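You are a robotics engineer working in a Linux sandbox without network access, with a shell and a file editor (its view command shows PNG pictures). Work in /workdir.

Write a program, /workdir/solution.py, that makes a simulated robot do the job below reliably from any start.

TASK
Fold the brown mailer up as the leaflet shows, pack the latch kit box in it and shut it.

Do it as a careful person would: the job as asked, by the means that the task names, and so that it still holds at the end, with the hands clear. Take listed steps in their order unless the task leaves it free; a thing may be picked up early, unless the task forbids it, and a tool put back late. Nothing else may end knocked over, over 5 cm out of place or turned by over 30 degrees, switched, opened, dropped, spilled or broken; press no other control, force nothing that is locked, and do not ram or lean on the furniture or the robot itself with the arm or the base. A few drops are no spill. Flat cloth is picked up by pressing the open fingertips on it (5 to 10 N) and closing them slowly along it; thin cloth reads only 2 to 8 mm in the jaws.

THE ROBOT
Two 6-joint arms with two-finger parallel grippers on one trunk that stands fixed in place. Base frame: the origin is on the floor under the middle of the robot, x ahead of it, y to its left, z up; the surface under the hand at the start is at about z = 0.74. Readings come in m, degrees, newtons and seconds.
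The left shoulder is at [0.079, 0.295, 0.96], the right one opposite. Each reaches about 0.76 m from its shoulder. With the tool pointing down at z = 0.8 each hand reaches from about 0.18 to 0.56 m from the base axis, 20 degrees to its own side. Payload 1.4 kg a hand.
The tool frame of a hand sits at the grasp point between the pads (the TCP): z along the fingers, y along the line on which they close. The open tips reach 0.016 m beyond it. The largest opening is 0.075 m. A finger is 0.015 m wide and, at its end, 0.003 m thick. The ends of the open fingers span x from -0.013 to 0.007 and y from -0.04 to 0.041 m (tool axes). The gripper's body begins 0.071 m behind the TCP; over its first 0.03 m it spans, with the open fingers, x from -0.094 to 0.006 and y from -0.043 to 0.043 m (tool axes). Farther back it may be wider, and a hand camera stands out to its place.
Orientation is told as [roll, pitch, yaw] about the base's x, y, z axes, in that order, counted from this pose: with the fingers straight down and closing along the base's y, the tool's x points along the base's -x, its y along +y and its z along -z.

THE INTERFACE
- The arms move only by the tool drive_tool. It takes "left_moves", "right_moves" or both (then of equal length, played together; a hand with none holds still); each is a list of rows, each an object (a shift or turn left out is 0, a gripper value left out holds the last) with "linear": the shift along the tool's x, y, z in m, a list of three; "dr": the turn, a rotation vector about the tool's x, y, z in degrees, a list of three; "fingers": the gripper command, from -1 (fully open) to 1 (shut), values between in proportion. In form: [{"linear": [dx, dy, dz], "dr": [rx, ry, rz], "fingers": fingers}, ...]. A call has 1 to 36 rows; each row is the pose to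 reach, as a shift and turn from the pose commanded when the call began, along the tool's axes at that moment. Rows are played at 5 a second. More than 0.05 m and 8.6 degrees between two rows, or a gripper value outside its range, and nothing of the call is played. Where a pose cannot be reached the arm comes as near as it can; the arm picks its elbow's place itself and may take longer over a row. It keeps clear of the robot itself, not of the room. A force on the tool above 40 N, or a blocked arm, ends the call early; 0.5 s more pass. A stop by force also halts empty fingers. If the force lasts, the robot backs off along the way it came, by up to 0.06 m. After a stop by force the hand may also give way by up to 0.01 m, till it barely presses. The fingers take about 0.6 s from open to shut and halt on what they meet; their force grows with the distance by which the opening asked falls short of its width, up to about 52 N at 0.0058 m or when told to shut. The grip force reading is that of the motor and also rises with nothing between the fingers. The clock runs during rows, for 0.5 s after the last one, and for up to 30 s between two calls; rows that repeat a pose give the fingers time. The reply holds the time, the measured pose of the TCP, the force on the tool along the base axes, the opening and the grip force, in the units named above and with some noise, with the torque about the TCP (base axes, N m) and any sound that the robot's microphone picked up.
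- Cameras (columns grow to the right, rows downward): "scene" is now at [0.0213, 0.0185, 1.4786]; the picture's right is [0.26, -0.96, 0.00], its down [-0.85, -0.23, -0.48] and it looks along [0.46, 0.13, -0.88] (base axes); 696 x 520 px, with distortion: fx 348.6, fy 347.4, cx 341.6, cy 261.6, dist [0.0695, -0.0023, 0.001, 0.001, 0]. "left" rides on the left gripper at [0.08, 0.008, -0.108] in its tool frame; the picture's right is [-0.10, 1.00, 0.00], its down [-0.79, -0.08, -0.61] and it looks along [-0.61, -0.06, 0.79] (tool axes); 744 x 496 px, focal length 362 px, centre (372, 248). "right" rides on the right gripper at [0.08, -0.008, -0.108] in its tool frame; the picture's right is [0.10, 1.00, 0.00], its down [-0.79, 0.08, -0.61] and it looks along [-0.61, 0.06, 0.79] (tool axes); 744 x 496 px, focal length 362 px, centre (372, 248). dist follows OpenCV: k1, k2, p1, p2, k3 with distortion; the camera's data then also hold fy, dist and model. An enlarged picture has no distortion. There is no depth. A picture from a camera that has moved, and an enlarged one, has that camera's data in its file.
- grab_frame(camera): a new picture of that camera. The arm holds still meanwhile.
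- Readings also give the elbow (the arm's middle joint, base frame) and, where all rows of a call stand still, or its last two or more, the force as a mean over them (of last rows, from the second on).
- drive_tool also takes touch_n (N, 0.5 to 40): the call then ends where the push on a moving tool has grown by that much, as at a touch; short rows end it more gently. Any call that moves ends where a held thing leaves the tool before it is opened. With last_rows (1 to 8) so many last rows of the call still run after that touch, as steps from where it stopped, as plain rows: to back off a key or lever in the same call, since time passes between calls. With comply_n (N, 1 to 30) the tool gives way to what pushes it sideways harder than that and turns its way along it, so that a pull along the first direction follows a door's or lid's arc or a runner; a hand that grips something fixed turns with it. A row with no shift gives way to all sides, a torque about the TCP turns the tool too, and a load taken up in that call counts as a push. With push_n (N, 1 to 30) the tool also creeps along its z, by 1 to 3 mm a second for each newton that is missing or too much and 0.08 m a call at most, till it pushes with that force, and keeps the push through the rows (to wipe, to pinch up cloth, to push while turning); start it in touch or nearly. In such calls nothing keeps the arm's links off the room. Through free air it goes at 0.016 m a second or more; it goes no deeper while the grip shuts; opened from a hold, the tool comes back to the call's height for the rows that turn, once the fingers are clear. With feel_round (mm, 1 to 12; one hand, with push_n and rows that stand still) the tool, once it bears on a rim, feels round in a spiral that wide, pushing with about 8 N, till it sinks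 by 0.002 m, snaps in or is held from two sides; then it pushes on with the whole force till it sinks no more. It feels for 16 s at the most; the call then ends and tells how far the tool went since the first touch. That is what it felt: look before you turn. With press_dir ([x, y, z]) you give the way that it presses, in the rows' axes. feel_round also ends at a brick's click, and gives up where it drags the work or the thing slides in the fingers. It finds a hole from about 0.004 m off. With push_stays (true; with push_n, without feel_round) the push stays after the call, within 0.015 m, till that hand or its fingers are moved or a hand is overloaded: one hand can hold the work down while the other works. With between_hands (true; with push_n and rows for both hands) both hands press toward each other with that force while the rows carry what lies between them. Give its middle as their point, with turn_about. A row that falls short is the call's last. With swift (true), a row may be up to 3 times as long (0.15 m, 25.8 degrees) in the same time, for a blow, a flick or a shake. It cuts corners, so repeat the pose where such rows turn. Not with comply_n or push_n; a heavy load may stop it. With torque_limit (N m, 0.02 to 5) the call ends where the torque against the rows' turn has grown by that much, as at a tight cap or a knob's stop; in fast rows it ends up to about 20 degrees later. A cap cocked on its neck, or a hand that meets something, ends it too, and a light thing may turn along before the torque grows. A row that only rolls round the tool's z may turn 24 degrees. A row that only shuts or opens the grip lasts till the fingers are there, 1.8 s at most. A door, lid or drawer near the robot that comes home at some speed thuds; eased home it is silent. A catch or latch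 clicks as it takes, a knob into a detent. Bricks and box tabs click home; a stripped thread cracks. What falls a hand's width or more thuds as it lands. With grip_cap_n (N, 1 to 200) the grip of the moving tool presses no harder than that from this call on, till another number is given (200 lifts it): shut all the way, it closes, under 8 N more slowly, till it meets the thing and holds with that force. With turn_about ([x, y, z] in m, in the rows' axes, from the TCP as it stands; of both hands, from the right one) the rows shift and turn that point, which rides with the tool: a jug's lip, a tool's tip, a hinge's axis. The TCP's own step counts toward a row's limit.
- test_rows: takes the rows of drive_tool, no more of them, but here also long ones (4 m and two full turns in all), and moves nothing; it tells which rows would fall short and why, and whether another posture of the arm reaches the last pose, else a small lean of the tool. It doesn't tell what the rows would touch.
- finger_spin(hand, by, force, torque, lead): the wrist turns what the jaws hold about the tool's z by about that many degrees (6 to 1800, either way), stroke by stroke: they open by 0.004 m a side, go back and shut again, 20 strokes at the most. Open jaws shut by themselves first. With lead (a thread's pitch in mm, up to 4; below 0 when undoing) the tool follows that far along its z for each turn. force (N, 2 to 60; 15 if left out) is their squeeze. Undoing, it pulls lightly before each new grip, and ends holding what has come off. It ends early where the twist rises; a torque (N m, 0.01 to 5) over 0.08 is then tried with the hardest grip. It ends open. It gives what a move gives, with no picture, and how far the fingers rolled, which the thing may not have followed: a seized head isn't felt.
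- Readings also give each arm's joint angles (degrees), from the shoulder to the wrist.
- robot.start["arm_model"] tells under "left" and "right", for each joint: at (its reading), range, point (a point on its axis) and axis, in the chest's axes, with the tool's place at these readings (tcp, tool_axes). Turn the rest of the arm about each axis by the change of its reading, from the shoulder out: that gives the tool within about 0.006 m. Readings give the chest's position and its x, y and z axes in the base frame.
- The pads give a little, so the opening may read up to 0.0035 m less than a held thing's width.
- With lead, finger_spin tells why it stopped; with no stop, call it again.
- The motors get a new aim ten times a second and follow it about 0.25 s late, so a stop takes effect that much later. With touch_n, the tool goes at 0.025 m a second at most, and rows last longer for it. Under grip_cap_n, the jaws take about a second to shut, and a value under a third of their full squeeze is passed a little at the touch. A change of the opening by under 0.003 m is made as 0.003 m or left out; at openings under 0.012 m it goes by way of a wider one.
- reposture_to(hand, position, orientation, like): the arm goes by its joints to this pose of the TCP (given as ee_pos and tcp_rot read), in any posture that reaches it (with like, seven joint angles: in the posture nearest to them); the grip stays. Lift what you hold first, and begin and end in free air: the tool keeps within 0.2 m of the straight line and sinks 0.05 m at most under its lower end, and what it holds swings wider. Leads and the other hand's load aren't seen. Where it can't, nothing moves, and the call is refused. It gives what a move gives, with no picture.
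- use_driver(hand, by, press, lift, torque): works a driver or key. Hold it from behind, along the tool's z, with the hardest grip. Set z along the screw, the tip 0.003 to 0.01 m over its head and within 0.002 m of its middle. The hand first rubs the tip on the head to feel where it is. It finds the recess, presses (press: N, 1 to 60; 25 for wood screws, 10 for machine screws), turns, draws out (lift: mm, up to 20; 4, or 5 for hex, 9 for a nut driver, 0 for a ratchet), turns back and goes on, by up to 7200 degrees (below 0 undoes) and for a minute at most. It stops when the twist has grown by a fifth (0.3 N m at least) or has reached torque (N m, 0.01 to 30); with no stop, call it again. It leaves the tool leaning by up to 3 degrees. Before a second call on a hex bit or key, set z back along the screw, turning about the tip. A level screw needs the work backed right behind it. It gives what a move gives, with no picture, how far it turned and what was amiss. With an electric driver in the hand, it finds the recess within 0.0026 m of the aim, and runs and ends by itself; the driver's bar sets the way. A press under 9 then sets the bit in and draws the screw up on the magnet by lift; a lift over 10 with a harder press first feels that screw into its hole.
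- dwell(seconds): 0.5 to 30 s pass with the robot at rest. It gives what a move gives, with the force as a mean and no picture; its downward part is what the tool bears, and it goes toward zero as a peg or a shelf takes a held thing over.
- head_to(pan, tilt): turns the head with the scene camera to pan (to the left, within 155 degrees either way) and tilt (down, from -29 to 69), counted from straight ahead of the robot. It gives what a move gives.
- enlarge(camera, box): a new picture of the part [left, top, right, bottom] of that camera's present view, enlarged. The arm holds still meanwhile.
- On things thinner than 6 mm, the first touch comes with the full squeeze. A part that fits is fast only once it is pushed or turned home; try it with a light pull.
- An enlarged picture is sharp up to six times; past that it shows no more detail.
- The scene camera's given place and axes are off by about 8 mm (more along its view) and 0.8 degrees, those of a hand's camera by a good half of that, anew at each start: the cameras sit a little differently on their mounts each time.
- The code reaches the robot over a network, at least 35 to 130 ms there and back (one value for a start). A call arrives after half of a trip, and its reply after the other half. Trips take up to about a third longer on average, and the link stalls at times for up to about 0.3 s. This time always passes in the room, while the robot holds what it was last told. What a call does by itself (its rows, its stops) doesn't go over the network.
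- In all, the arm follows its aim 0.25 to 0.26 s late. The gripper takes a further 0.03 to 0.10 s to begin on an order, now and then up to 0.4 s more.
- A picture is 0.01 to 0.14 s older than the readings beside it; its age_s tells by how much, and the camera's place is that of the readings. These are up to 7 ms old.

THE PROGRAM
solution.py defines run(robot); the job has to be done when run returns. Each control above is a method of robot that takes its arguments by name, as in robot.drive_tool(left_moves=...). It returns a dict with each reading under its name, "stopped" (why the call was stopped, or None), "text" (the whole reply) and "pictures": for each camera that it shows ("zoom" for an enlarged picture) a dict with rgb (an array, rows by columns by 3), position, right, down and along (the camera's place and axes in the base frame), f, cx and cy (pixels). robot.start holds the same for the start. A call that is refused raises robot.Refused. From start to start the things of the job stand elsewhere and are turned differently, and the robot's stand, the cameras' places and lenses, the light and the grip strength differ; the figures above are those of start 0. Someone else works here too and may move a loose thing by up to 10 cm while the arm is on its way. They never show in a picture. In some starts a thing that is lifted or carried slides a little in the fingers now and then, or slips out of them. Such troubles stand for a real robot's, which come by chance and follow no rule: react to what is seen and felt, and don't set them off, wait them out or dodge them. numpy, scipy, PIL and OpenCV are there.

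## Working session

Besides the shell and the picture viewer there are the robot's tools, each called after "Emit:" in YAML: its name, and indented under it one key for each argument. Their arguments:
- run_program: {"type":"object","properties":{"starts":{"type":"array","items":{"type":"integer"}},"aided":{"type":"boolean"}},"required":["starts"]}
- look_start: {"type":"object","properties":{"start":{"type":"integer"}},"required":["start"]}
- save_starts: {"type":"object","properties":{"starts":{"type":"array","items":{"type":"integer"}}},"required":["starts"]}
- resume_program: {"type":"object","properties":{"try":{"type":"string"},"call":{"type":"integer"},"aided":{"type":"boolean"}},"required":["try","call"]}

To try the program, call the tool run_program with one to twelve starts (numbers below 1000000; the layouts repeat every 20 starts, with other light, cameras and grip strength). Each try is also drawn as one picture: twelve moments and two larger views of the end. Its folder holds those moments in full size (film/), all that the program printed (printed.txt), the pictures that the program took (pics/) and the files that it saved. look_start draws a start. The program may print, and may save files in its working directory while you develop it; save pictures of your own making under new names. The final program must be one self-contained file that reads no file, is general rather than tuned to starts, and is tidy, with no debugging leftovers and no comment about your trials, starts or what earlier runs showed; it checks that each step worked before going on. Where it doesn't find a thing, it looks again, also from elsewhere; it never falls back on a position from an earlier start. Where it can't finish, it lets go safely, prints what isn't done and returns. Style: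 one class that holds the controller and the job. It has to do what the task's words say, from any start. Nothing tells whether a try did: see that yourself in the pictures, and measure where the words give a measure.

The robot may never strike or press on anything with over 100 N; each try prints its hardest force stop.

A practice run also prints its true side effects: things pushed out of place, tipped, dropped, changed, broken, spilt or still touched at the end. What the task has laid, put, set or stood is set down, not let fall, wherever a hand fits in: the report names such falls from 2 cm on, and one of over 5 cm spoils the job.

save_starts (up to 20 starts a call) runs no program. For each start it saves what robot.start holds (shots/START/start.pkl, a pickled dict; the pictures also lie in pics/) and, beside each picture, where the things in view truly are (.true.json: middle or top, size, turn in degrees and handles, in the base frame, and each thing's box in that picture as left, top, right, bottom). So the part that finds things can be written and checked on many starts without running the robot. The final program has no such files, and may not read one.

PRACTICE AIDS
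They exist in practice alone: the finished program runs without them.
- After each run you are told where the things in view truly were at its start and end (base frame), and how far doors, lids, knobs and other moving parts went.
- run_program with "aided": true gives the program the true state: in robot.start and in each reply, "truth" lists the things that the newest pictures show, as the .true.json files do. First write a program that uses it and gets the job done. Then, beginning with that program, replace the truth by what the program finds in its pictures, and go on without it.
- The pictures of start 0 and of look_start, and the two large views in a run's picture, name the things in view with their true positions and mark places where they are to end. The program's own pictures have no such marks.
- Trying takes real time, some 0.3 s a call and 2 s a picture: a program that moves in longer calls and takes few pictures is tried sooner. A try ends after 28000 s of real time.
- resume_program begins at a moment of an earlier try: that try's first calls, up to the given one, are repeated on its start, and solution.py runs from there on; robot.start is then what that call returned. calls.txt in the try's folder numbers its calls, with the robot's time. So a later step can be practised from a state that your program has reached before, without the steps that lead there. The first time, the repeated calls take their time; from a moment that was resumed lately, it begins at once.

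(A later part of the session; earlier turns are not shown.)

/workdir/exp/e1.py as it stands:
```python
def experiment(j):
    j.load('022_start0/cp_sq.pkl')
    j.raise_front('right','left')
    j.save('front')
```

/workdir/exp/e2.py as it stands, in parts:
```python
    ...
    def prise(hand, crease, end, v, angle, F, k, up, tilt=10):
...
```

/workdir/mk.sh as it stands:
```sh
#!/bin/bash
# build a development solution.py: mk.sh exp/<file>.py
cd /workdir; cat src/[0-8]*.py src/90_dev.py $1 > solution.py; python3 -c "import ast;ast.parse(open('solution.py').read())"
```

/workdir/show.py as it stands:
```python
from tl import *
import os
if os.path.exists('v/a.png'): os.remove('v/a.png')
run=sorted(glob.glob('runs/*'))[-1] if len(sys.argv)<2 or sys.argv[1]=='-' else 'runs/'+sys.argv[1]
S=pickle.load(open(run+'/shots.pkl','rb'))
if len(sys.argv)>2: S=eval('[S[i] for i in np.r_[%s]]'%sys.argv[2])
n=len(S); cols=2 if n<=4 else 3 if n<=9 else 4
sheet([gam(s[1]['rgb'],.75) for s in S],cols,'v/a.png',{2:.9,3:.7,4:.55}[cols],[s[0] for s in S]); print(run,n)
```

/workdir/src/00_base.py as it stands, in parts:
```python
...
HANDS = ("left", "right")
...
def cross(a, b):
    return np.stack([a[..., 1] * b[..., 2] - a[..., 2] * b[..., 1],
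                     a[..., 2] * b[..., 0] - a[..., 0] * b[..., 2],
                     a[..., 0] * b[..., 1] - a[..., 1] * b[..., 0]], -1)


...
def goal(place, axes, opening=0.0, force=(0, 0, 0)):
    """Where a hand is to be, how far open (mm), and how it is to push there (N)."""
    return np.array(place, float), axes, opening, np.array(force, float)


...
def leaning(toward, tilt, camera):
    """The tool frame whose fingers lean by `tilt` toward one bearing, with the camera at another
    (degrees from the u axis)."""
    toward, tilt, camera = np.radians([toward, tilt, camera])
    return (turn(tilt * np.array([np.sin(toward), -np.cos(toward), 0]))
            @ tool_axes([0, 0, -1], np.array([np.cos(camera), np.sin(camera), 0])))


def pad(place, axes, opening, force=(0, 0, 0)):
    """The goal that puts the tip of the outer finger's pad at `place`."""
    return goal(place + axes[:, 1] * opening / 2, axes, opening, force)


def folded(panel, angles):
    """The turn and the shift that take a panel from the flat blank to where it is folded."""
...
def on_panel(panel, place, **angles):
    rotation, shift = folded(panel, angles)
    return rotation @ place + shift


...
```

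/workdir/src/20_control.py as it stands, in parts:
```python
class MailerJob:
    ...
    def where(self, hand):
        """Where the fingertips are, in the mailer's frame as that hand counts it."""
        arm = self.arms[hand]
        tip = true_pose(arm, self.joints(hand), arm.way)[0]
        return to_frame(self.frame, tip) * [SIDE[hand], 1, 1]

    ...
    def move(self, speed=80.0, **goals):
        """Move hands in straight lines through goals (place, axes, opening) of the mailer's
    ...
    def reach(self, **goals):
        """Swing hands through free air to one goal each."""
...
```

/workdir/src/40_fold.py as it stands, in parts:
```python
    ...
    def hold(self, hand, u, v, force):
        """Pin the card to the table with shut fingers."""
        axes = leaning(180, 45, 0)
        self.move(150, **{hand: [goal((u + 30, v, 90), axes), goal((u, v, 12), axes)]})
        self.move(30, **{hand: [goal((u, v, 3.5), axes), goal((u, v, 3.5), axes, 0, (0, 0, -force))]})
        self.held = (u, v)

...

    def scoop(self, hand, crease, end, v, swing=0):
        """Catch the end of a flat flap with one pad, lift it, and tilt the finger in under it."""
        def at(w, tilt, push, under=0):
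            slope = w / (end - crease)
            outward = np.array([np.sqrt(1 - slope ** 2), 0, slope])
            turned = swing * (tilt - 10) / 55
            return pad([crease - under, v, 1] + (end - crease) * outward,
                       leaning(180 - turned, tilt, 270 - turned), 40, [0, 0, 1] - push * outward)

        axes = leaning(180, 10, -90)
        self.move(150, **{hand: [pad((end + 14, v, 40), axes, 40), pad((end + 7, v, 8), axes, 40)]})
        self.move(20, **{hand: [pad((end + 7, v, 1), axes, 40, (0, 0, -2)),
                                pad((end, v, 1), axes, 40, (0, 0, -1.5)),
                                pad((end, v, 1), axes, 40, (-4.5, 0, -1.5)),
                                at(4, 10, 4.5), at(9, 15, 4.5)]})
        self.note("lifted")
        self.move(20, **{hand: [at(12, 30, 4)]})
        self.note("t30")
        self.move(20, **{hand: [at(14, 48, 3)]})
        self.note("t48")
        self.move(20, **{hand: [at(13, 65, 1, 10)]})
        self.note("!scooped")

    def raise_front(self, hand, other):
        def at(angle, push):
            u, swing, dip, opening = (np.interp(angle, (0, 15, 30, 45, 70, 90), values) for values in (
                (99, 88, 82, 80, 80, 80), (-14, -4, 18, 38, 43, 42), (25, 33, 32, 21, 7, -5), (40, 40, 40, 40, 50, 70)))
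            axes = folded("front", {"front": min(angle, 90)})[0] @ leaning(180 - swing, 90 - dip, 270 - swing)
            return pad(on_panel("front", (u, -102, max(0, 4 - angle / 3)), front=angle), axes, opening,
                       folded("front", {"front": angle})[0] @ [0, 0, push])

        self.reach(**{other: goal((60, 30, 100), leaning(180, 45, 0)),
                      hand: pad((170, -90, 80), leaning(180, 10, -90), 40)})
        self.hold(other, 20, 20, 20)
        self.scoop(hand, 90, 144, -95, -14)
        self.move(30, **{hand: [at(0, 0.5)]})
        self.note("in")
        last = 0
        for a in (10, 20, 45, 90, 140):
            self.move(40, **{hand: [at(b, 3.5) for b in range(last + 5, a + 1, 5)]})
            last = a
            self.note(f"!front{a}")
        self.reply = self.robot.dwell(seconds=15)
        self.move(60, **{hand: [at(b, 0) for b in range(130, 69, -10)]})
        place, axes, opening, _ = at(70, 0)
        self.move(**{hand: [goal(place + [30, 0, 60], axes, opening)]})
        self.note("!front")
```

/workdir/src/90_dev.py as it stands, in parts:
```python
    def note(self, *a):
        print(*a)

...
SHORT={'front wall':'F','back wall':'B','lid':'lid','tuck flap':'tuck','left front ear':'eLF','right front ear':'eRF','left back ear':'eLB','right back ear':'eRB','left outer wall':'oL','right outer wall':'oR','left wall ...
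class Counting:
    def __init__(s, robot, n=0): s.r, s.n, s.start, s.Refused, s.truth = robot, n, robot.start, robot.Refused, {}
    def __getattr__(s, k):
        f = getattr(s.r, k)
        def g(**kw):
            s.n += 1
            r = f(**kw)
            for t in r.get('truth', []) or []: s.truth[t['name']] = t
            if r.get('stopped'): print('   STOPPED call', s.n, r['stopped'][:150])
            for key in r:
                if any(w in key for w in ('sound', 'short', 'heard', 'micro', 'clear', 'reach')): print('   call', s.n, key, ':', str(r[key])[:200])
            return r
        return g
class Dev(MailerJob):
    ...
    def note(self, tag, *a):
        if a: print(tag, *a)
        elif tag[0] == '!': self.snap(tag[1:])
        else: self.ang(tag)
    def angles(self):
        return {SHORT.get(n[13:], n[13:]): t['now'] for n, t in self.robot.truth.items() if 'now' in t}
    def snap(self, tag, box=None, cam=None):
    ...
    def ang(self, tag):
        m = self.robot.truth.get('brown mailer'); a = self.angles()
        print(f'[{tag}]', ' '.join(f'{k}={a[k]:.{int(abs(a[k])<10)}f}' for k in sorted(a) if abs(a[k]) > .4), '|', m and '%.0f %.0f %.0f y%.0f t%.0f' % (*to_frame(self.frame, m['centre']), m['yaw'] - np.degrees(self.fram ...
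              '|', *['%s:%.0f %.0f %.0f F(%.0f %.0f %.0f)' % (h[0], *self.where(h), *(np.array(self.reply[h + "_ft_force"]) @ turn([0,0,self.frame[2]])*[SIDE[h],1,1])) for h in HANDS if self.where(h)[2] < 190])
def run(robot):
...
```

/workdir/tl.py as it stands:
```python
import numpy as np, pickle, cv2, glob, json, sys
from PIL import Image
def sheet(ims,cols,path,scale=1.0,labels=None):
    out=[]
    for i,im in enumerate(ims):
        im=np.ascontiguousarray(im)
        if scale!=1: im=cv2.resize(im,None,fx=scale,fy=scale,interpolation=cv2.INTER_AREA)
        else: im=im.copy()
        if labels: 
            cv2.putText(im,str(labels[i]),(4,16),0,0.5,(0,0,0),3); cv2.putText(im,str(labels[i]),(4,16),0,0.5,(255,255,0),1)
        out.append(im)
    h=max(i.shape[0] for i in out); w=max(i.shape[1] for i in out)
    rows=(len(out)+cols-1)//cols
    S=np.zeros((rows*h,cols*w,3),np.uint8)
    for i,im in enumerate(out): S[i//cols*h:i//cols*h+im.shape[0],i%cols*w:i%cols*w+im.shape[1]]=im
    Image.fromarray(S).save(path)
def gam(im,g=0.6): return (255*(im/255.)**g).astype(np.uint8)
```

Emit:
resume_program:
  try: "022_start0"
  call: 111
  aided: true

```text
start 0: the program crashed; ended at 182 s after 11 calls; force stops 0; side effects: spares mailer is still touched; spares mailer right back ear is still touched; picture: runs/028_start0/film.png
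truly, at the start (base frame, m): brown mailer middle [0.375, 0.164, 0.741], turned -127.0 degrees; latch kit box middle [0.454, -0.119, 0.754], turned -2.0 degrees; brown mailer inside top [0.379, 0.162, 0.743], turned -127.0 degrees; brown mailer front wall middle [0.303, 0.218, 0.741], turned to 0.0 degrees (shut 90.0, open 0.0); brown mailer left front ear middle [0.373, 0.311, 0.741], turned to -0.0 degrees (shut 90.0, open 0.0); brown mailer left outer wall middle [0.45, 0.264, 0.741], turned to -0.0 degrees (shut 90.0, open 0.0); brown mailer right front ear middle [0.234, 0.124, 0.741], turned to -0.0 degrees (shut 90.0, open 0.0); brown mailer right outer wall middle [0.301, 0.064, 0.741], turned to -0.0 degrees (shut 90.0, open 0.0); brown mailer back wall middle [0.448, 0.11, 0.741], turned to -0.0 degrees (shut 90.0, open 0.0); brown mailer left wall top middle [0.471, 0.292, 0.741], turned to 0.0 degrees (shut 90.0, open 0.0); brown mailer left back ear middle [0.516, 0.204, 0.741], turned to 0.0 degrees (shut 90.0, open 0.0); brown mailer right wall top middle [0.28, 0.036, 0.741], turned to 0.0 degrees (shut 90.0, open 0.0); brown mailer left inner wall middle [0.491, 0.32, 0.741], turned to 0.0 degrees (shut 90.0, open 0.0); brown mailer right back ear middle [0.378, 0.018, 0.741], turned to 0.0 degrees (shut 90.0, open 0.0); brown mailer right inner wall middle [0.259, 0.008, 0.741], turned to 0.0 degrees (shut 90.0, open 0.0); brown mailer lid middle [0.519, 0.057, 0.741], turned to -0.0 degrees (shut 90.0, open 0.0)
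truly, at the end (base frame, m): brown mailer middle [0.364, 0.03, 0.741], turned -92.0 degrees; latch kit box middle [0.551, -0.234, 0.754], turned 60.0 degrees; brown mailer inside top [0.368, 0.03, 0.743], turned -92.0 degrees; brown mailer right back ear middle [0.449, -0.087, 0.751], turned to 20.4 degrees (shut 90.0, open 0.0); brown mailer left outer wall middle [0.367, 0.155, 0.742], turned to 0.1 degrees (shut 90.0, open 0.0); brown mailer right outer wall middle [0.36, -0.095, 0.742], turned to 0.0 degrees (shut 90.0, open 0.0); brown mailer right lid wing middle [0.541, -0.08, 0.742], turned to 0.1 degrees (shut 90.0, open 0.0); brown mailer right wall top middle [0.359, -0.13, 0.742], turned to 0.4 degrees (shut 90.0, open 0.0); brown mailer front wall middle [0.273, 0.033, 0.742], turned to 0.1 degrees (shut 90.0, open 0.0); brown mailer back wall middle [0.454, 0.027, 0.741], turned to 0.0 degrees (shut 90.0, open 0.0); brown mailer left front ear middle [0.278, 0.149, 0.742], turned to 0.0 degrees (shut 90.0, open 0.0); brown mailer left wall top middle [0.368, 0.19, 0.742], turned to 0.4 degrees (shut 90.0, open 0.0); brown mailer left back ear middle [0.456, 0.144, 0.742], turned to 0.1 degrees (shut 90.0, open 0.0); brown mailer right inner wall middle [0.358, -0.164, 0.742], turned to -0.0 degrees (shut 90.0, open 0.0); brown mailer left inner wall middle [0.369, 0.224, 0.742], turned to -0.0 degrees (shut 90.0, open 0.0); brown mailer lid middle [0.543, 0.025, 0.742], turned to -0.0 degrees (shut 90.0, open 0.0)
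truly, parts that move: brown mailer front wall turns from 90 (shut) to 0 (open) degrees: 0 at the start, 0 to 0.1 on the way, 0.1 at the end; brown mailer left front ear turns from 90 (shut) to 0 (open) degrees: -0 at the start, -0 to -0 on the way, 0 at the end; brown mailer left outer wall turns from 90 (shut) to 0 (open) degrees: -0 at the start, -0 to 0.1 on the way, 0.1 at the end; brown mailer right front ear turns from 90 (shut) to 0 (open) degrees: -0 at the start, -0 to 19.9 on the way, 8.6 at the end; brown mailer right outer wall turns from 90 (shut) to 0 (open) degrees: -0 at the start, -0 to -0 on the way, 0 at the end; brown mailer back wall turns from 90 (shut) to 0 (open) degrees: -0 at the start, -0 to -0 on the way, 0 at the end; brown mailer left wall top turns from 90 (shut) to 0 (open) degrees: 0 at the start, 0 to 0.4 on the way, 0.4 at the end; brown mailer left back ear turns from 90 (shut) to 0 (open) degrees: 0 at the start, 0 to 0.1 on the way, 0.1 at the end
[20] eRF=20 | 6 1 1 y-0 t0 | l:46 -4 -1 F(2 -0 23) r:119 -89 14 F(5 -2 0)
[top] eRF=8.6 | 6 1 1 y-0 t0 | l:52 -0 -1 F(9 2 21) r:109 -87 25 F(4 -2 1)
[  gap F4.5 k1 a35] eRF=8.6 | 6 1 1 y-0 t0 | l:43 -7 -1 F(0 0 20) r:141 -94 17 F(-1 0 -1)
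[20] eRB=20 eRF=8.6 | 6 2 1 y-0 t0 | l:43 -6 -1 F(0 0 20) r:117 81 14 F(6 -2 1)
Traceback (most recent call last):
  File "solution.py", line 786, in run
    experiment(job)
    ~~~~~~~~~~^^^^^
  File "solution.py", line 805, in experiment
    for v,(F,k,a,t) in zip((-92,80),P): prise(hand,90,144,v,a,F,k,1.3,t)
                                        ~~~~~^^^^^^^^^^^^^^^^^^^^^^^^^^^
  File "solution.py", line 798, in prise
    j.move(20, **{hand: [at(a,F) for a in range(25,angle+1,5)]}); j.ang('top')
    ~~~~~~^^^^^^^^^^^^^^^^^^^^^^^^^^^^^^^^^^^^^^^^^^^^^^^^^^^^^^
  File "solution.py", line 491, in move
    raise Unfinished(f"the {hand} arm does not reach its place")
<run_path>.Unfinished: the right arm does not reach its place
```

```bash
cd /workdir && python3 - <<'E'
s=open('src/40_fold.py').read()
a=s.index("    def scoop("); b=s.index("    def raise_front")
s=s[:a]+'''    def prise(self, hand, crease, end, v, angle):
        """Raise the end of a flat flap by the friction of one pad, so that it keeps a gap."""
        def at(a, push):
            outward = np.array([np.cos(np.radians(a)), 0, np.sin(np.radians(a))])
            return pad([crease, v, 1] + (end - crease) * outward, leaning(180, 10 - a / 2, -90), 40,
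                       -push * outward + min(a / 15, 1.3) * cross(outward, np.array([0.0, 1, 0])))

        axes = leaning(180, 10, -90)
        self.move(150, **{hand: [pad((end + 14, v, 40), axes, 40), pad((end + 7, v, 8), axes, 40)]})
        self.move(20, **{hand: [pad((end + 7, v, 1), axes, 40, (0, 0, -2)),
                                pad((end, v, 1), axes, 40, (0, 0, -2)),
                                pad((end, v, 1), axes, 40, (-5, 0, -2))]
                         + [at(angle * k, 5) for k in (0.25, 0.5, 0.75, 1)]})
        self.reply = self.robot.dwell(seconds=4)
        self.note("prised")
        self.move(20, **{hand: [at(angle * k, 5 * k) for k in (0.75, 0.5, 0.25)]
                         + [pad((end + 14, v, 8), axes, 40)]})
        self.note("gap")

    def wedge(self, hand, axes, end, v):
        """Slip the lower finger in under a prised flap. It leaves the table at once, where it
        would jam."""
        self.move(**{hand: [pad((end + 16, v, 16), axes, 40), pad((end + 7, v, 7), axes, 40)]})
        self.move(15, **{hand: [pad((end + 6, v, 2), axes, 40, (0, 0, -1))]})
        self.note("touch")
        self.move(15, **{hand: [pad((end - 8, v, 2.5), axes, 40), pad((end - 18, v, 8), axes, 40)]})
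        self.note("wedged")

'''+s[b:]
s=s.replace('''        self.scoop(hand, 90, 144, -95, -14)
        self.move(30, **{hand: [at(0, 0.5)]})
''','''        self.prise(hand, 90, 144, -92, 22)
        self.wedge(hand, at(0, 0)[1], 144, -100)
        self.move(30, **{hand: [at(0, 1)]})
''').replace("max(0, 4 - angle / 3)","max(0, 5 - angle / 3)")
open('src/40_fold.py','w').write(s)
E
./mk.sh exp/e1.py
```

```text
(no output)
```

Emit:
resume_program:
  try: "022_start0"
  call: 111
  aided: true

```text
start 0: the program ran to its end; ended at 215 s after 25 calls; force stops 0; side effects: spares mailer is still touched; picture: runs/029_start0/film.png
truly, at the start (base frame, m): brown mailer middle [0.375, 0.164, 0.741], turned -127.0 degrees; latch kit box middle [0.454, -0.119, 0.754], turned -2.0 degrees; brown mailer inside top [0.379, 0.162, 0.743], turned -127.0 degrees; brown mailer front wall middle [0.303, 0.218, 0.741], turned to 0.0 degrees (shut 90.0, open 0.0); brown mailer left front ear middle [0.373, 0.311, 0.741], turned to -0.0 degrees (shut 90.0, open 0.0); brown mailer left outer wall middle [0.45, 0.264, 0.741], turned to -0.0 degrees (shut 90.0, open 0.0); brown mailer right front ear middle [0.234, 0.124, 0.741], turned to -0.0 degrees (shut 90.0, open 0.0); brown mailer right outer wall middle [0.301, 0.064, 0.741], turned to -0.0 degrees (shut 90.0, open 0.0); brown mailer back wall middle [0.448, 0.11, 0.741], turned to -0.0 degrees (shut 90.0, open 0.0); brown mailer left wall top middle [0.471, 0.292, 0.741], turned to 0.0 degrees (shut 90.0, open 0.0); brown mailer left back ear middle [0.516, 0.204, 0.741], turned to 0.0 degrees (shut 90.0, open 0.0); brown mailer right wall top middle [0.28, 0.036, 0.741], turned to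 0.0 degrees (shut 90.0, open 0.0); brown mailer left inner wall middle [0.491, 0.32, 0.741], turned to 0.0 degrees (shut 90.0, open 0.0); brown mailer right back ear middle [0.378, 0.018, 0.741], turned to 0.0 degrees (shut 90.0, open 0.0); brown mailer right inner wall middle [0.259, 0.008, 0.741], turned to 0.0 degrees (shut 90.0, open 0.0); brown mailer lid middle [0.519, 0.057, 0.741], turned to -0.0 degrees (shut 90.0, open 0.0)
truly, at the end (base frame, m): brown mailer middle [0.371, 0.031, 0.741], turned -90.0 degrees; latch kit box middle [0.551, -0.234, 0.754], turned 60.0 degrees; brown mailer inside top [0.375, 0.031, 0.743], turned -90.0 degrees; brown mailer back wall middle [0.461, 0.031, 0.741], turned to 0.0 degrees (shut 90.0, open 0.0); brown mailer right front ear middle [0.298, -0.084, 0.769], turned to 15.7 degrees (shut 90.0, open 0.0); brown mailer left outer wall middle [0.37, 0.156, 0.742], turned to 0.1 degrees (shut 90.0, open 0.0); brown mailer front wall middle [0.292, 0.031, 0.765], turned to 49.8 degrees (shut 90.0, open 0.0); brown mailer left back ear middle [0.46, 0.147, 0.742], turned to 0.3 degrees (shut 90.0, open 0.0); brown mailer right outer wall middle [0.371, -0.094, 0.742], turned to 0.0 degrees (shut 90.0, open 0.0); brown mailer left front ear middle [0.292, 0.147, 0.765], turned to 0.0 degrees (shut 90.0, open 0.0); brown mailer left wall top middle [0.37, 0.191, 0.742], turned to 0.3 degrees (shut 90.0, open 0.0); brown mailer right wall top middle [0.371, -0.129, 0.742], turned to -0.2 degrees (shut 90.0, open 0.0); brown mailer right inner wall middle [0.371, -0.163, 0.742], turned to 0.1 degrees (shut 90.0, open 0.0); brown mailer right back ear middle [0.46, -0.085, 0.742], turned to 0.2 degrees (shut 90.0, open 0.0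); brown mailer lid middle [0.55, 0.031, 0.742], turned to -0.0 degrees (shut 90.0, open 0.0); brown mailer left inner wall middle [0.37, 0.225, 0.742], turned to -0.0 degrees (shut 90.0, open 0.0)
truly, parts that move: brown mailer front wall turns from 90 (shut) to 0 (open) degrees: 0 at the start, 0 to 86.8 on the way, 49.8 at the end; brown mailer left front ear turns from 90 (shut) to 0 (open) degrees: -0 at the start, -0 to -0 on the way, 0 at the end; brown mailer left outer wall turns from 90 (shut) to 0 (open) degrees: -0 at the start, -0 to 0.3 on the way, 0.1 at the end; brown mailer right front ear turns from 90 (shut) to 0 (open) degrees: -0 at the start, -0 to 35.1 on the way, 15.7 at the end; brown mailer right outer wall turns from 90 (shut) to 0 (open) degrees: -0 at the start, -0 to 0.1 on the way, 0 at the end; brown mailer back wall turns from 90 (shut) to 0 (open) degrees: -0 at the start, -0 to -0 on the way, 0 at the end; brown mailer left wall top turns from 90 (shut) to 0 (open) degrees: 0 at the start, 0 to 0.4 on the way, 0.3 at the end; brown mailer left back ear turns from 90 (shut) to 0 (open) degrees: 0 at the start, 0 to 0.3 on the way, 0.3 at the end
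[prised] eRF=21 | 6 1 1 y-0 t0 | l:25 15 -2 F(1 -2 23) r:119 -91 21 F(6 -1 1)
[gap] eRF=5.7 | 6 1 1 y-0 t0 | l:25 15 -2 F(1 -1 22) r:138 -95 11 F(-0 1 -0)
[touch] eRF=5.7 | 6 1 1 y-0 t0 | l:25 15 -2 F(0 -1 22) r:144 -105 20 F(2 -1 5)
[wedged] eRF=12 | 6 1 1 y-0 t0 | l:25 15 -2 F(0 0 20) r:123 -105 20 F(1 1 -2)
[in] eRF=24 | 6 1 1 y-0 t0 | l:25 15 -2 F(1 -0 22) r:95 -108 21 F(1 1 -0)
[front10] F=7.6 eRF=31 | 6 1 1 y-0 t0 | l:25 15 -2 F(-0 -2 22) r:87 -102 27 F(6 -2 -1)
[front20] F=18 eRF=35 | 5 3 2 y-0 t0 | l:26 16 -2 F(1 -1 21) r:79 -96 31 F(6 -3 4)
[front45] F=36 eRF=32 | 5 3 1 y-1 t0 | l:26 16 -2 F(2 -2 23) r:81 -75 33 F(3 -1 -5)
[front90] F=58 eRF=30 | 5 5 1 y-0 t0 | l:26 18 -1 F(0 -2 21) r:90 -41 34 F(2 -6 1)
[front140] F=84 eRF=17 | 5 8 1 y2 t0 | l:26 20 -2 F(1 0 21) r:89 -20 27 F(6 -12 15)
[front] F=50 eRF=16 | 5 9 1 y2 t0 | l:27 20 -2 F(1 -1 22) r:108 -52 108 F(0 0 -2)
CHECKPOINT front call 136 t 215.1
```

```bash
cd /workdir && python3 show.py
```

```text
runs/029_start0 6
```

View /workdir/v/a.png

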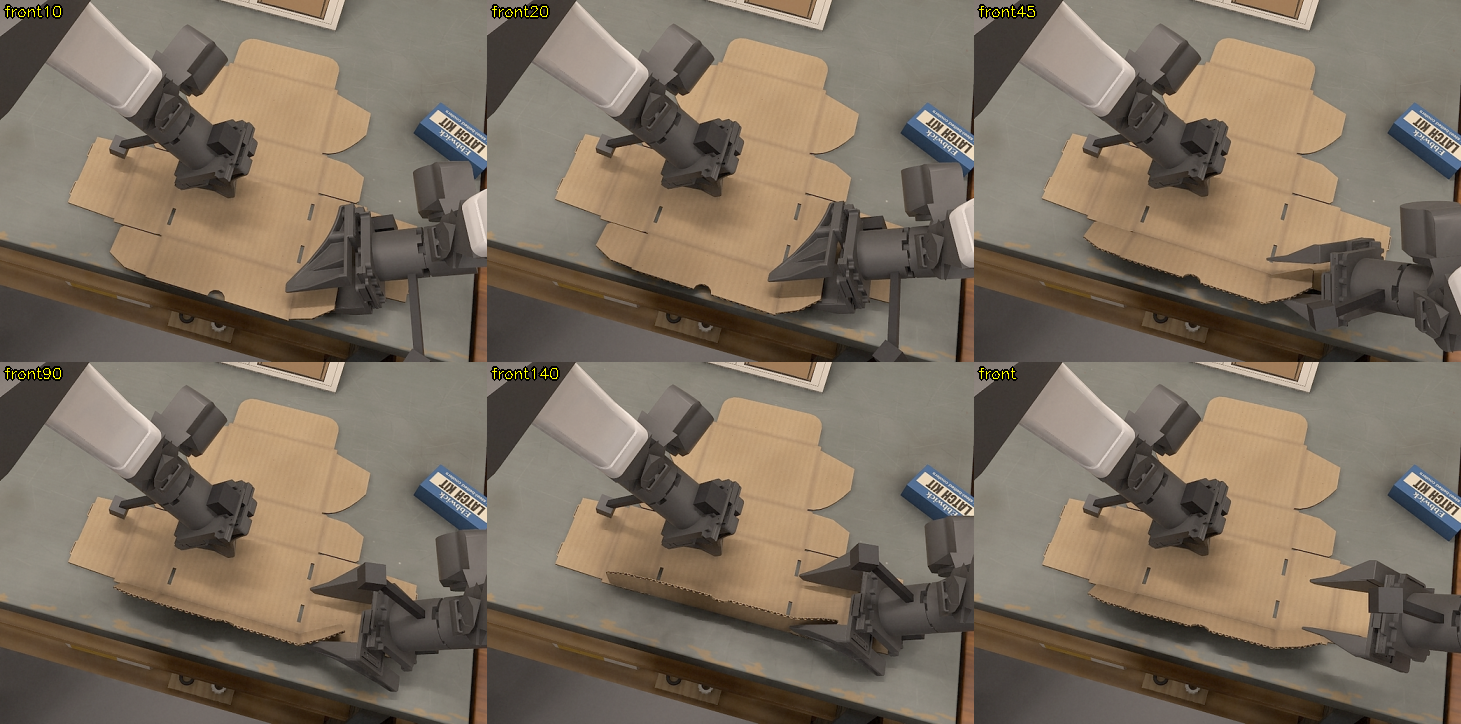

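```bash
cd /workdir && python3 - <<'E'
s=open('src/40_fold.py').read()
a=s.index("    def raise_front")
s=s[:a]+'''    def sweep(self, hand, path, angles, push, limit=3.0):
        """Push a panel round its crease. `path` gives the hand's goal and the panel's axes at
        an angle; the push is adapted to how far the soft wrist stays behind."""
        extra = np.zeros(3)
        for first, last in zip(angles, angles[1:]):
            goals = []
            for angle in np.linspace(first, last, 3)[1:]:
                target, axes = path(angle)
                goals.append(goal(*target[:3], axes @ (extra + [0, 0, push])))
            self.move(50, **{hand: goals})
            extra = np.clip(extra + 0.1 * axes.T @ (target[0] - self.where(hand)), -limit, limit)
            self.note(f"{last} {axes.T @ (target[0] - self.where(hand))}")

    def raise_front(self, hand, other):
        def at(angle):
            u, swing, dip, opening = (np.interp(angle, (0, 15, 30, 45, 70, 90), values) for values in (
                (99, 86, 78, 75, 75, 75), (-17, -6, 18, 38, 43, 42), (25, 33, 32, 21, 7, -5), (40, 40, 40, 40, 50, 70)))
            axes = folded("front", {"front": min(angle, 90)})[0] @ leaning(180 - swing, 90 - dip, 270 - swing)
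            return (pad(on_panel("front", (u, -111, max(0, 5 - angle / 3)), front=angle), axes, opening),
                    folded("front", {"front": angle})[0])

        self.reach(**{other: goal((60, 30, 100), leaning(180, 45, 0)),
                      hand: pad((170, -90, 80), leaning(180, 10, -90), 40)})
        self.hold(other, 20, 20, 20)
        self.prise(hand, 90, 144, -92, 22)
        self.wedge(hand, at(0)[0][1], 144, -100)
        self.move(30, **{hand: [at(0)[0]]})
        self.note("in")
        self.sweep(hand, at, [0, 10, 20, 35, 50, 65, 80, 95, 110, 125, 138, 138], 4)
        self.reply = self.robot.dwell(seconds=15)
        self.note("!over")
        self.move(60, **{hand: [at(b)[0] for b in range(120, 69, -10)]})
        place, axes, opening, _ = at(70)[0]
        self.move(**{hand: [goal(place + [30, 0, 60], axes, opening)]})
        self.note("!front")

'''
open('src/40_fold.py','w').write(s)
s=open('src/90_dev.py').read()
s=s.replace("for h in HANDS if self.where(h)[2] < 190]","for h in HANDS if self.where(h)[2] < 190 and self.changed(h)]")
s=s.replace("    def angles(self):","""    def changed(self, h):
        L = self.__dict__.setdefault('_last', {}); p = np.r_[self.where(h), self.reply[h + '_ft_force']]
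        if h in L and np.abs(L[h] - p).max() < 3: return False
        L[h] = p; return True
    def angles(self):""")
s=s.replace("if abs(a[k]) > .4)","if abs(a[k]) > 1.5)")
open('src/90_dev.py','w').write(s)
E
./mk.sh exp/e1.py
```

```text
(no output)
```

Emit:
resume_program:
  try: "022_start0"
  call: 111
  aided: true

```text
start 0: the program ran to its end; ended at 219 s after 27 calls; force stops 1, the hardest at 40 N; side effects: spares mailer is still touched; picture: runs/030_start0/film.png
truly, at the start (base frame, m): brown mailer middle [0.375, 0.164, 0.741], turned -127.0 degrees; latch kit box middle [0.454, -0.119, 0.754], turned -2.0 degrees; brown mailer inside top [0.379, 0.162, 0.743], turned -127.0 degrees; brown mailer front wall middle [0.303, 0.218, 0.741], turned to 0.0 degrees (shut 90.0, open 0.0); brown mailer left front ear middle [0.373, 0.311, 0.741], turned to -0.0 degrees (shut 90.0, open 0.0); brown mailer left outer wall middle [0.45, 0.264, 0.741], turned to -0.0 degrees (shut 90.0, open 0.0); brown mailer right front ear middle [0.234, 0.124, 0.741], turned to -0.0 degrees (shut 90.0, open 0.0); brown mailer right outer wall middle [0.301, 0.064, 0.741], turned to -0.0 degrees (shut 90.0, open 0.0); brown mailer back wall middle [0.448, 0.11, 0.741], turned to -0.0 degrees (shut 90.0, open 0.0); brown mailer left wall top middle [0.471, 0.292, 0.741], turned to 0.0 degrees (shut 90.0, open 0.0); brown mailer left back ear middle [0.516, 0.204, 0.741], turned to 0.0 degrees (shut 90.0, open 0.0); brown mailer right wall top middle [0.28, 0.036, 0.741], turned to 0.0 degrees (shut 90.0, open 0.0); brown mailer left inner wall middle [0.491, 0.32, 0.741], turned to 0.0 degrees (shut 90.0, open 0.0); brown mailer right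 back ear middle [0.378, 0.018, 0.741], turned to 0.0 degrees (shut 90.0, open 0.0); brown mailer right inner wall middle [0.259, 0.008, 0.741], turned to 0.0 degrees (shut 90.0, open 0.0); brown mailer lid middle [0.519, 0.057, 0.741], turned to -0.0 degrees (shut 90.0, open 0.0)
truly, at the end (base frame, m): brown mailer middle [0.363, 0.042, 0.741], turned -100.0 degrees; latch kit box middle [0.551, -0.234, 0.754], turned 60.0 degrees; brown mailer inside top [0.367, 0.042, 0.743], turned -100.0 degrees; brown mailer back wall middle [0.452, 0.027, 0.741], turned to 0.0 degrees (shut 90.0, open 0.0); brown mailer left outer wall middle [0.385, 0.165, 0.742], turned to 0.0 degrees (shut 90.0, open 0.0); brown mailer front wall middle [0.274, 0.058, 0.742], turned to 0.8 degrees (shut 90.0, open 0.0); brown mailer left back ear middle [0.471, 0.141, 0.742], turned to 0.3 degrees (shut 90.0, open 0.0); brown mailer right front ear middle [0.257, -0.049, 0.761], turned to 45.2 degrees (shut 90.0, open 0.0); brown mailer right outer wall middle [0.341, -0.081, 0.742], turned to 0.0 degrees (shut 90.0, open 0.0); brown mailer right wall top middle [0.335, -0.115, 0.742], turned to -0.0 degrees (shut 90.0, open 0.0); brown mailer left wall top middle [0.391, 0.2, 0.742], turned to 0.3 degrees (shut 90.0, open 0.0); brown mailer right inner wall middle [0.329, -0.149, 0.741], turned to 0.0 degrees (shut 90.0, open 0.0); brown mailer left front ear middle [0.295, 0.172, 0.742], turned to 0.2 degrees (shut 90.0, open 0.0); brown mailer right back ear middle [0.431, -0.088, 0.742], turned to 0.0 degrees (shut 90.0, open 0.0); brown mailer lid middle [0.54, 0.011, 0.741], turned to -0.0 degrees (shut 90.0, open 0.0); brown mailer left inner wall middle [0.397, 0.233, 0.742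], turned to -0.0 degrees (shut 90.0, open 0.0)
truly, parts that move: brown mailer front wall turns from 90 (shut) to 0 (open) degrees: 0 at the start, 0 to 4.4 on the way, 0.8 at the end; brown mailer left front ear turns from 90 (shut) to 0 (open) degrees: -0 at the start, -0 to 0.2 on the way, 0.2 at the end; brown mailer left outer wall turns from 90 (shut) to 0 (open) degrees: -0 at the start, -0 to 0.4 on the way, 0 at the end; brown mailer right front ear turns from 90 (shut) to 0 (open) degrees: -0 at the start, -0 to 85.4 on the way, 45.2 at the end; brown mailer right outer wall turns from 90 (shut) to 0 (open) degrees: -0 at the start, -0 to -0 on the way, 0 at the end; brown mailer back wall turns from 90 (shut) to 0 (open) degrees: -0 at the start, -0 to 0.3 on the way, 0 at the end; brown mailer left wall top turns from 90 (shut) to 0 (open) degrees: 0 at the start, 0 to 0.4 on the way, 0.3 at the end; brown mailer left back ear turns from 90 (shut) to 0 (open) degrees: 0 at the start, 0 to 0.3 on the way, 0.3 at the end
[prised] eRF=22 | 6 1 1 y-0 t0 | l:25 14 -2 F(1 -1 21) r:119 -90 21 F(6 -1 2)
[gap] eRF=6.0 | 6 1 1 y-0 t0 | r:138 -95 11 F(0 -0 -0)
[touch] eRF=6.0 | 6 1 1 y-0 t0 | r:145 -104 19 F(2 -0 4)
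[wedged] eRF=10 | 6 1 1 y-0 t0 | r:127 -103 21 F(7 1 1)
   STOPPED call 122 stopped in row 4 (right hand): the force on the tool passed its limit at 40 N (the readings are from after the stop); the commanded pose is now the me
[in] eRF=13 | 4 2 2 y-1 t0 | l:20 20 6 F(-1 -0 -1) r:117 -108 20 F(0 -0 -0)
[10 [-2.1  4.4 -3. ]] F=3.5 eRF=31 | -1 0 2 y-5 t0 | l:23 19 4 F(2 -1 5) r:82 -113 32 F(3 -0 -3)
[20 [ 1.1  2.5 -4.5]] F=4.4 eRF=64 | -2 1 2 y-6 t0 | r:71 -103 39 F(2 -1 -2)
[35 [  1.6  -7.2 -12.8]] F=1.6 eRF=81 | -5 1 1 y-7 t0 | r:67 -76 49 F(1 1 -2)
[50 [-0.2 -1.1 -9.3]] eRF=82 | -6 1 1 y-8 t0 | r:70 -68 55 F(1 1 -1)
[65 [ 0.9  1.5 -6. ]] eRF=85 | -6 1 1 y-8 t0 | r:71 -55 59 F(1 -1 -1)
[80 [ 0.3  0.3 -7.8]] eRF=45 | -6 1 1 y-8 t0 | l:23 19 4 F(1 0 1) r:74 -32 59 F(-0 -1 1)
[95 [ 0.1  0.8 -6.8]] eRF=45 | -6 1 1 y-8 t0 | r:77 -14 56 F(0 -1 1)
[110 [-1.1  0.3 -6.7]] eRF=45 | -6 1 1 y-8 t0 | r:78 -1 51 F(1 -1 1)
[125 [-0.9  1.4 -6.5]] eRF=45 | -6 1 1 y-8 t0 | r:78 11 44 F(-0 -1 -1)
[138 [-1.1  1.5 -5.6]] eRF=45 | -6 1 1 y-8 t0 | r:78 18 36 F(1 1 -0)
[138 [-1.1  1.7 -5.7]] eRF=45 | -6 1 1 y-8 t0 |
[over] eRF=45 | -6 1 1 y-8 t0 |
[front] eRF=45 | -6 1 1 y-8 t0 | r:101 -54 118 F(-1 2 -1)
CHECKPOINT front call 138 t 218.8
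```

```bash
cd /workdir && python3 - <<'E'
s=open('src/40_fold.py').read()
s=s.replace('''        self.move(15, **{hand: [pad((end - 8, v, 2.5), axes, 40), pad((end - 18, v, 8), axes, 40)]})
''','''        self.move(15, **{hand: [pad((end - 7, v, 2.5), axes, 40), pad((end - 8, v, 8), axes, 40, (0, 0, 1))]})
        self.note("under")
        self.move(40, **{hand: [pad((end - 16, v, 22), axes, 40, (0, 0, 1))]})
''')
s=s.replace('''        self.move(30, **{hand: [at(0)[0]]})
''','''        self.move(30, **{hand: [goal(*at(0)[0][:3], (-1, 0, 1.5))]})
''')
open('src/40_fold.py','w').write(s)
s=open('src/90_dev.py').read()
s=s.replace("r['stopped'][:150])","r['stopped'][:90]); s.stops = s.__dict__.get('stops', 0) + 1")
s=s.replace("        if a: print(tag, *a)\n","        if self.robot.__dict__.get('stops') and not self.__dict__.get('lenient'): self.snap('stop ' + tag); raise Halt\n        if a: print(tag, *a)\n")
s=s.replace("    experiment(job)","    try: experiment(job)\n    except Halt: pass")
s=s.replace("class Counting:","class Halt(Exception): pass\nclass Counting:")
open('src/90_dev.py','w').write(s)
E
./mk.sh exp/e1.py
```

```text
(no output)
```

Emit:
resume_program:
  try: "022_start0"
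  call: 111
  aided: true

```text
start 0: the program ran to its end; ended at 196 s after 20 calls; force stops 1, the hardest at 40 N; side effects: spares mailer front is still touched; picture: runs/031_start0/film.png
truly, at the start (base frame, m): brown mailer middle [0.375, 0.164, 0.741], turned -127.0 degrees; latch kit box middle [0.454, -0.119, 0.754], turned -2.0 degrees; brown mailer inside top [0.379, 0.162, 0.743], turned -127.0 degrees; brown mailer front wall middle [0.303, 0.218, 0.741], turned to 0.0 degrees (shut 90.0, open 0.0); brown mailer left front ear middle [0.373, 0.311, 0.741], turned to -0.0 degrees (shut 90.0, open 0.0); brown mailer left outer wall middle [0.45, 0.264, 0.741], turned to -0.0 degrees (shut 90.0, open 0.0); brown mailer right front ear middle [0.234, 0.124, 0.741], turned to -0.0 degrees (shut 90.0, open 0.0); brown mailer right outer wall middle [0.301, 0.064, 0.741], turned to -0.0 degrees (shut 90.0, open 0.0); brown mailer back wall middle [0.448, 0.11, 0.741], turned to -0.0 degrees (shut 90.0, open 0.0); brown mailer left wall top middle [0.471, 0.292, 0.741], turned to 0.0 degrees (shut 90.0, open 0.0); brown mailer left back ear middle [0.516, 0.204, 0.741], turned to 0.0 degrees (shut 90.0, open 0.0); brown mailer right wall top middle [0.28, 0.036, 0.741], turned to 0.0 degrees (shut 90.0, open 0.0); brown mailer left inner wall middle [0.491, 0.32, 0.741], turned to 0.0 degrees (shut 90.0, open 0.0); brown mailer right back ear middle [0.378, 0.018, 0.741], turned to 0.0 degrees (shut 90.0, open 0.0); brown mailer right inner wall middle [0.259, 0.008, 0.741], turned to 0.0 degrees (shut 90.0, open 0.0); brown mailer lid middle [0.519, 0.057, 0.741], turned to -0.0 degrees (shut 90.0, open 0.0)
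truly, at the end (base frame, m): brown mailer middle [0.395, 0.035, 0.742], turned -87.0 degrees; latch kit box middle [0.551, -0.234, 0.754], turned 60.0 degrees; brown mailer inside top [0.399, 0.035, 0.743], turned -87.0 degrees; brown mailer right front ear middle [0.33, -0.084, 0.77], turned to 16.9 degrees (shut 90.0, open 0.0); brown mailer front wall middle [0.317, 0.03, 0.766], turned to 51.4 degrees (shut 90.0, open 0.0); brown mailer right outer wall middle [0.402, -0.09, 0.742], turned to -0.0 degrees (shut 90.0, open 0.0); brown mailer left outer wall middle [0.388, 0.159, 0.741], turned to 0.0 degrees (shut 90.0, open 0.0); brown mailer back wall middle [0.486, 0.039, 0.741], turned to 0.0 degrees (shut 90.0, open 0.0); brown mailer right wall top middle [0.404, -0.125, 0.742], turned to 0.0 degrees (shut 90.0, open 0.0); brown mailer left front ear middle [0.311, 0.146, 0.765], turned to 0.0 degrees (shut 90.0, open 0.0); brown mailer right inner wall middle [0.406, -0.159, 0.742], turned to 0.1 degrees (shut 90.0, open 0.0); brown mailer left back ear middle [0.478, 0.155, 0.742], turned to 0.3 degrees (shut 90.0, open 0.0); brown mailer left wall top middle [0.386, 0.194, 0.741], turned to 0.3 degrees (shut 90.0, open 0.0); brown mailer right back ear middle [0.491, -0.077, 0.742], turned to 0.1 degrees (shut 90.0, open 0.0); brown mailer left inner wall middle [0.385, 0.228, 0.742], turned to -0.0 degrees (shut 90.0, open 0.0); brown mailer lid middle [0.574, 0.044, 0.741], turned to -0.0 degrees (shut 90.0, open 0.0)
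truly, parts that move: brown mailer front wall turns from 90 (shut) to 0 (open) degrees: 0 at the start, 0 to 92 on the way, 51.4 at the end; brown mailer left front ear turns from 90 (shut) to 0 (open) degrees: -0 at the start, -0 to -0 on the way, 0 at the end; brown mailer left outer wall turns from 90 (shut) to 0 (open) degrees: -0 at the start, -0 to 0.2 on the way, 0 at the end; brown mailer right front ear turns from 90 (shut) to 0 (open) degrees: -0 at the start, -0 to 35.2 on the way, 16.9 at the end; brown mailer right outer wall turns from 90 (shut) to 0 (open) degrees: -0 at the start, -0 to 0.1 on the way, -0 at the end; brown mailer back wall turns from 90 (shut) to 0 (open) degrees: -0 at the start, -0 to -0 on the way, 0 at the end; brown mailer left wall top turns from 90 (shut) to 0 (open) degrees: 0 at the start, 0 to 0.4 on the way, 0.3 at the end; brown mailer left back ear turns from 90 (shut) to 0 (open) degrees: 0 at the start, 0 to 0.3 on the way, 0.3 at the end
[prised] eRF=21 | 6 1 1 y-0 t0 | l:26 15 -1 F(2 -1 23) r:119 -91 21 F(6 -1 1)
[gap] eRF=5.7 | 6 1 1 y-0 t0 | r:139 -95 11 F(-0 1 -1)
[touch] eRF=5.7 | 6 1 1 y-0 t0 | r:145 -106 20 F(2 -1 4)
[under] eRF=14 | 6 1 1 y-0 t0 | r:130 -105 26 F(-1 -0 -1)
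[wedged] eRF=30 | 6 1 1 y-0 t0 | r:124 -104 40 F(2 -0 -1)
[in] eRF=29 | 6 1 1 y-0 t0 | r:94 -113 22 F(1 1 -1)
[10 [-5.1  0.1  1.6]] F=6.5 eRF=31 | 6 1 1 y-0 t0 | r:85 -109 26 F(5 0 -1)
[20 [-4.2  2.2  1.1]] F=18 eRF=34 | 5 2 1 y-1 t0 | r:77 -105 33 F(5 -1 -0)
[35 [-6.9 -2.3  3.2]] F=32 eRF=34 | 4 2 1 y-1 t0 | r:75 -89 38 F(7 -2 -2)
[50 [-10.7  -6.3  10.7]] F=38 eRF=35 | 4 2 1 y-1 t0 | r:81 -80 38 F(5 -2 -4)
[65 [-8.2 -5.9  5.1]] F=60 eRF=20 | 3 2 1 y-1 t0 | r:80 -62 48 F(5 -4 -3)
[80 [-1.4 -1.3 -8.2]] F=92 eRF=17 | 3 3 1 y-1 t0 | r:76 -32 57 F(2 -5 -0)
   STOPPED call 130 stopped in row 3 (left hand): the force on the tool passed its limit at 40 N (the readings
[stop 95 [-1.3 -5.4  5.6]] F=52 eRF=17 | 1 33 1 y5 t0 | l:20 22 7 F(1 -1 0) r:79 -27 51 F(0 -1 -0)
```

```bash
cd /workdir && python3 - <<'E'
s=open('src/40_fold.py').read()
s=s.replace("limit=3.0","limit=2.0").replace("self.hold(other, 20, 20, 20)","self.hold(other, 25, 32, 17)")
s=s.replace("[0, 10, 20, 35, 50, 65, 80, 95, 110, 125, 138, 138]","[0, 15, 30, 45, 60, 75, 85, 95, 105, 115, 125, 135, 135]")
open('src/40_fold.py','w').write(s)
s=open('src/90_dev.py').read()
s=s.replace("r['stopped'][:90]);","r['stopped'][:90], [l for l in r['text'].split('\\n') if 'stop' in l and 'stopped in' not in l]);")
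open('src/90_dev.py','w').write(s)
E
./mk.sh exp/e1.py
```

```text
(no output)
```

Emit:
resume_program:
  try: "022_start0"
  call: 111
  aided: true

```text
start 0: the program ran to its end; ended at 220 s after 29 calls; force stops 0; side effects: spares mailer is still touched; picture: runs/032_start0/film.png
truly, at the start (base frame, m): brown mailer middle [0.375, 0.164, 0.741], turned -127.0 degrees; latch kit box middle [0.454, -0.119, 0.754], turned -2.0 degrees; brown mailer inside top [0.379, 0.162, 0.743], turned -127.0 degrees; brown mailer front wall middle [0.303, 0.218, 0.741], turned to 0.0 degrees (shut 90.0, open 0.0); brown mailer left front ear middle [0.373, 0.311, 0.741], turned to -0.0 degrees (shut 90.0, open 0.0); brown mailer left outer wall middle [0.45, 0.264, 0.741], turned to -0.0 degrees (shut 90.0, open 0.0); brown mailer right front ear middle [0.234, 0.124, 0.741], turned to -0.0 degrees (shut 90.0, open 0.0); brown mailer right outer wall middle [0.301, 0.064, 0.741], turned to -0.0 degrees (shut 90.0, open 0.0); brown mailer back wall middle [0.448, 0.11, 0.741], turned to -0.0 degrees (shut 90.0, open 0.0); brown mailer left wall top middle [0.471, 0.292, 0.741], turned to 0.0 degrees (shut 90.0, open 0.0); brown mailer left back ear middle [0.516, 0.204, 0.741], turned to 0.0 degrees (shut 90.0, open 0.0); brown mailer right wall top middle [0.28, 0.036, 0.741], turned to 0.0 degrees (shut 90.0, open 0.0); brown mailer left inner wall middle [0.491, 0.32, 0.741], turned to 0.0 degrees (shut 90.0, open 0.0); brown mailer right back ear middle [0.378, 0.018, 0.741], turned to 0.0 degrees (shut 90.0, open 0.0); brown mailer right inner wall middle [0.259, 0.008, 0.741], turned to 0.0 degrees (shut 90.0, open 0.0); brown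 mailer lid middle [0.519, 0.057, 0.741], turned to -0.0 degrees (shut 90.0, open 0.0)
truly, at the end (base frame, m): brown mailer middle [0.369, 0.034, 0.741], turned -92.0 degrees; latch kit box middle [0.551, -0.234, 0.754], turned 60.0 degrees; brown mailer inside top [0.373, 0.034, 0.743], turned -92.0 degrees; brown mailer back wall middle [0.46, 0.03, 0.741], turned to 0.0 degrees (shut 90.0, open 0.0); brown mailer right front ear middle [0.298, -0.078, 0.771], turned to 14.8 degrees (shut 90.0, open 0.0); brown mailer left outer wall middle [0.375, 0.159, 0.742], turned to 0.8 degrees (shut 90.0, open 0.0); brown mailer left back ear middle [0.463, 0.146, 0.742], turned to 0.9 degrees (shut 90.0, open 0.0); brown mailer front wall middle [0.296, 0.037, 0.769], turned to 62.9 degrees (shut 90.0, open 0.0); brown mailer left wall top middle [0.376, 0.194, 0.742], turned to 0.3 degrees (shut 90.0, open 0.0); brown mailer left front ear middle [0.302, 0.153, 0.768], turned to 0.0 degrees (shut 90.0, open 0.0); brown mailer right outer wall middle [0.364, -0.091, 0.741], turned to 0.0 degrees (shut 90.0, open 0.0); brown mailer right wall top middle [0.363, -0.126, 0.742], turned to 1.3 degrees (shut 90.0, open 0.0); brown mailer right inner wall middle [0.361, -0.16, 0.742], turned to 0.1 degrees (shut 90.0, open 0.0); brown mailer lid middle [0.549, 0.026, 0.742], turned to -0.0 degrees (shut 90.0, open 0.0); brown mailer right back ear middle [0.454, -0.086, 0.742], turned to 0.2 degrees (shut 90.0, open 0.0); brown mailer left inner wall middle [0.378, 0.228, 0.743], turned to -0.0 degrees (shut 90.0, open 0.0)
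truly, parts that move: brown mailer front wall turns from 90 (shut) to 0 (open) degrees: 0 at the start, 0 to 107.9 on the way, 62.9 at the end; brown mailer left front ear turns from 90 (shut) to 0 (open) degrees: -0 at the start, -0 to -0 on the way, 0 at the end; brown mailer left outer wall turns from 90 (shut) to 0 (open) degrees: -0 at the start, -0 to 1.1 on the way, 0.8 at the end; brown mailer right front ear turns from 90 (shut) to 0 (open) degrees: -0 at the start, -0 to 37.3 on the way, 14.8 at the end; brown mailer right outer wall turns from 90 (shut) to 0 (open) degrees: -0 at the start, -3.3 to 0.2 on the way, 0 at the end; brown mailer back wall turns from 90 (shut) to 0 (open) degrees: -0 at the start, -0 to 0.4 on the way, 0 at the end; brown mailer left wall top turns from 90 (shut) to 0 (open) degrees: 0 at the start, 0 to 0.4 on the way, 0.3 at the end; brown mailer left back ear turns from 90 (shut) to 0 (open) degrees: 0 at the start, 0 to 0.9 on the way, 0.9 at the end
[prised] eRF=20 | 6 1 1 y-0 t0 | l:29 28 -0 F(1 0 18) r:119 -91 20 F(6 -1 1)
[gap] eRF=5.1 | 6 1 1 y-0 t0 | r:138 -95 11 F(-1 2 -1)
[touch] eRF=5.1 | 6 1 1 y-0 t0 | r:145 -105 20 F(2 -0 4)
[under] eRF=14 | 6 1 1 y-0 t0 | r:131 -106 27 F(-0 -0 -1)
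[wedged] eRF=29 | 6 1 1 y-0 t0 | r:124 -105 39 F(2 1 -2)
[in] eRF=29 | 6 1 1 y-0 t0 | r:94 -114 22 F(3 1 -0)
[15 [-4.5  2.   0.7]] F=11 eRF=36 | 4 1 2 y-1 t0 | r:80 -108 30 F(5 -3 -1)
[30 [-5.5  1.1  3.2]] F=27 eRF=36 | 3 1 1 y-2 t0 | r:73 -96 37 F(5 -1 -3)
[45 [-9.8 -4.3 11.1]] F=31 eRF=37 | 2 1 2 y-2 t0 | l:31 29 -0 F(2 -1 22) r:79 -85 36 F(3 -2 -4)
[60 [-8.8 -5.7 12.2]] F=46 eRF=33 | 1 2 2 y-3 t0 | r:80 -73 43 F(6 -6 -3)
[75 [-5.4 -3.3 -5. ]] F=85 eRF=20 | 1 2 2 y-3 t0 | l:31 30 -0 F(1 1 18) r:79 -41 55 F(3 -5 -3)
[85 [-4.3 -3.3 -4.5]] F=92 eRF=18 | 2 3 1 y-2 t0 | r:80 -28 54 F(2 -5 -2)
[95 [-3.7 -4.1 -0.8]] F=97 eRF=19 | 2 4 1 y-2 t0 | r:81 -21 51 F(4 -7 1)
[105 [-5.1 -4.2  2.6]] F=97 eRF=19 | 2 6 2 y-1 t0 | r:82 -16 51 F(5 -8 3)
[115 [-5.4 -6.5  8.2]] F=98 eRF=19 | 2 6 2 y-1 t0 |
[125 [-5.5 -8.2 12.5]] F=102 eRF=18 oR=-2.1 tR=1.9 | 2 7 2 y-1 t1 | l:31 33 0 F(3 -0 22) r:83 -10 47 F(8 -9 8)
[135 [ -4.9 -11.3  17.7]] F=105 eRF=18 oR=-3.3 tR=2.8 | 2 7 3 y-1 t1 |
[135 [ -5.  -11.2  17.6]] F=105 eRF=18 oR=-3.2 tR=2.8 | 2 7 3 y-1 t1 |
[over] F=108 eRF=15 oR=-3.1 tR=2.8 | 2 7 3 y-0 t1 | r:82 -7 45 F(7 -9 8)
[front] F=63 eRF=15 | 2 7 1 y-0 t0 | r:103 -54 115 F(-1 -0 -2)
CHECKPOINT front call 140 t 219.8
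```

```bash
cd /workdir && python3 show.py
```

```text
runs/032_start0 2
```

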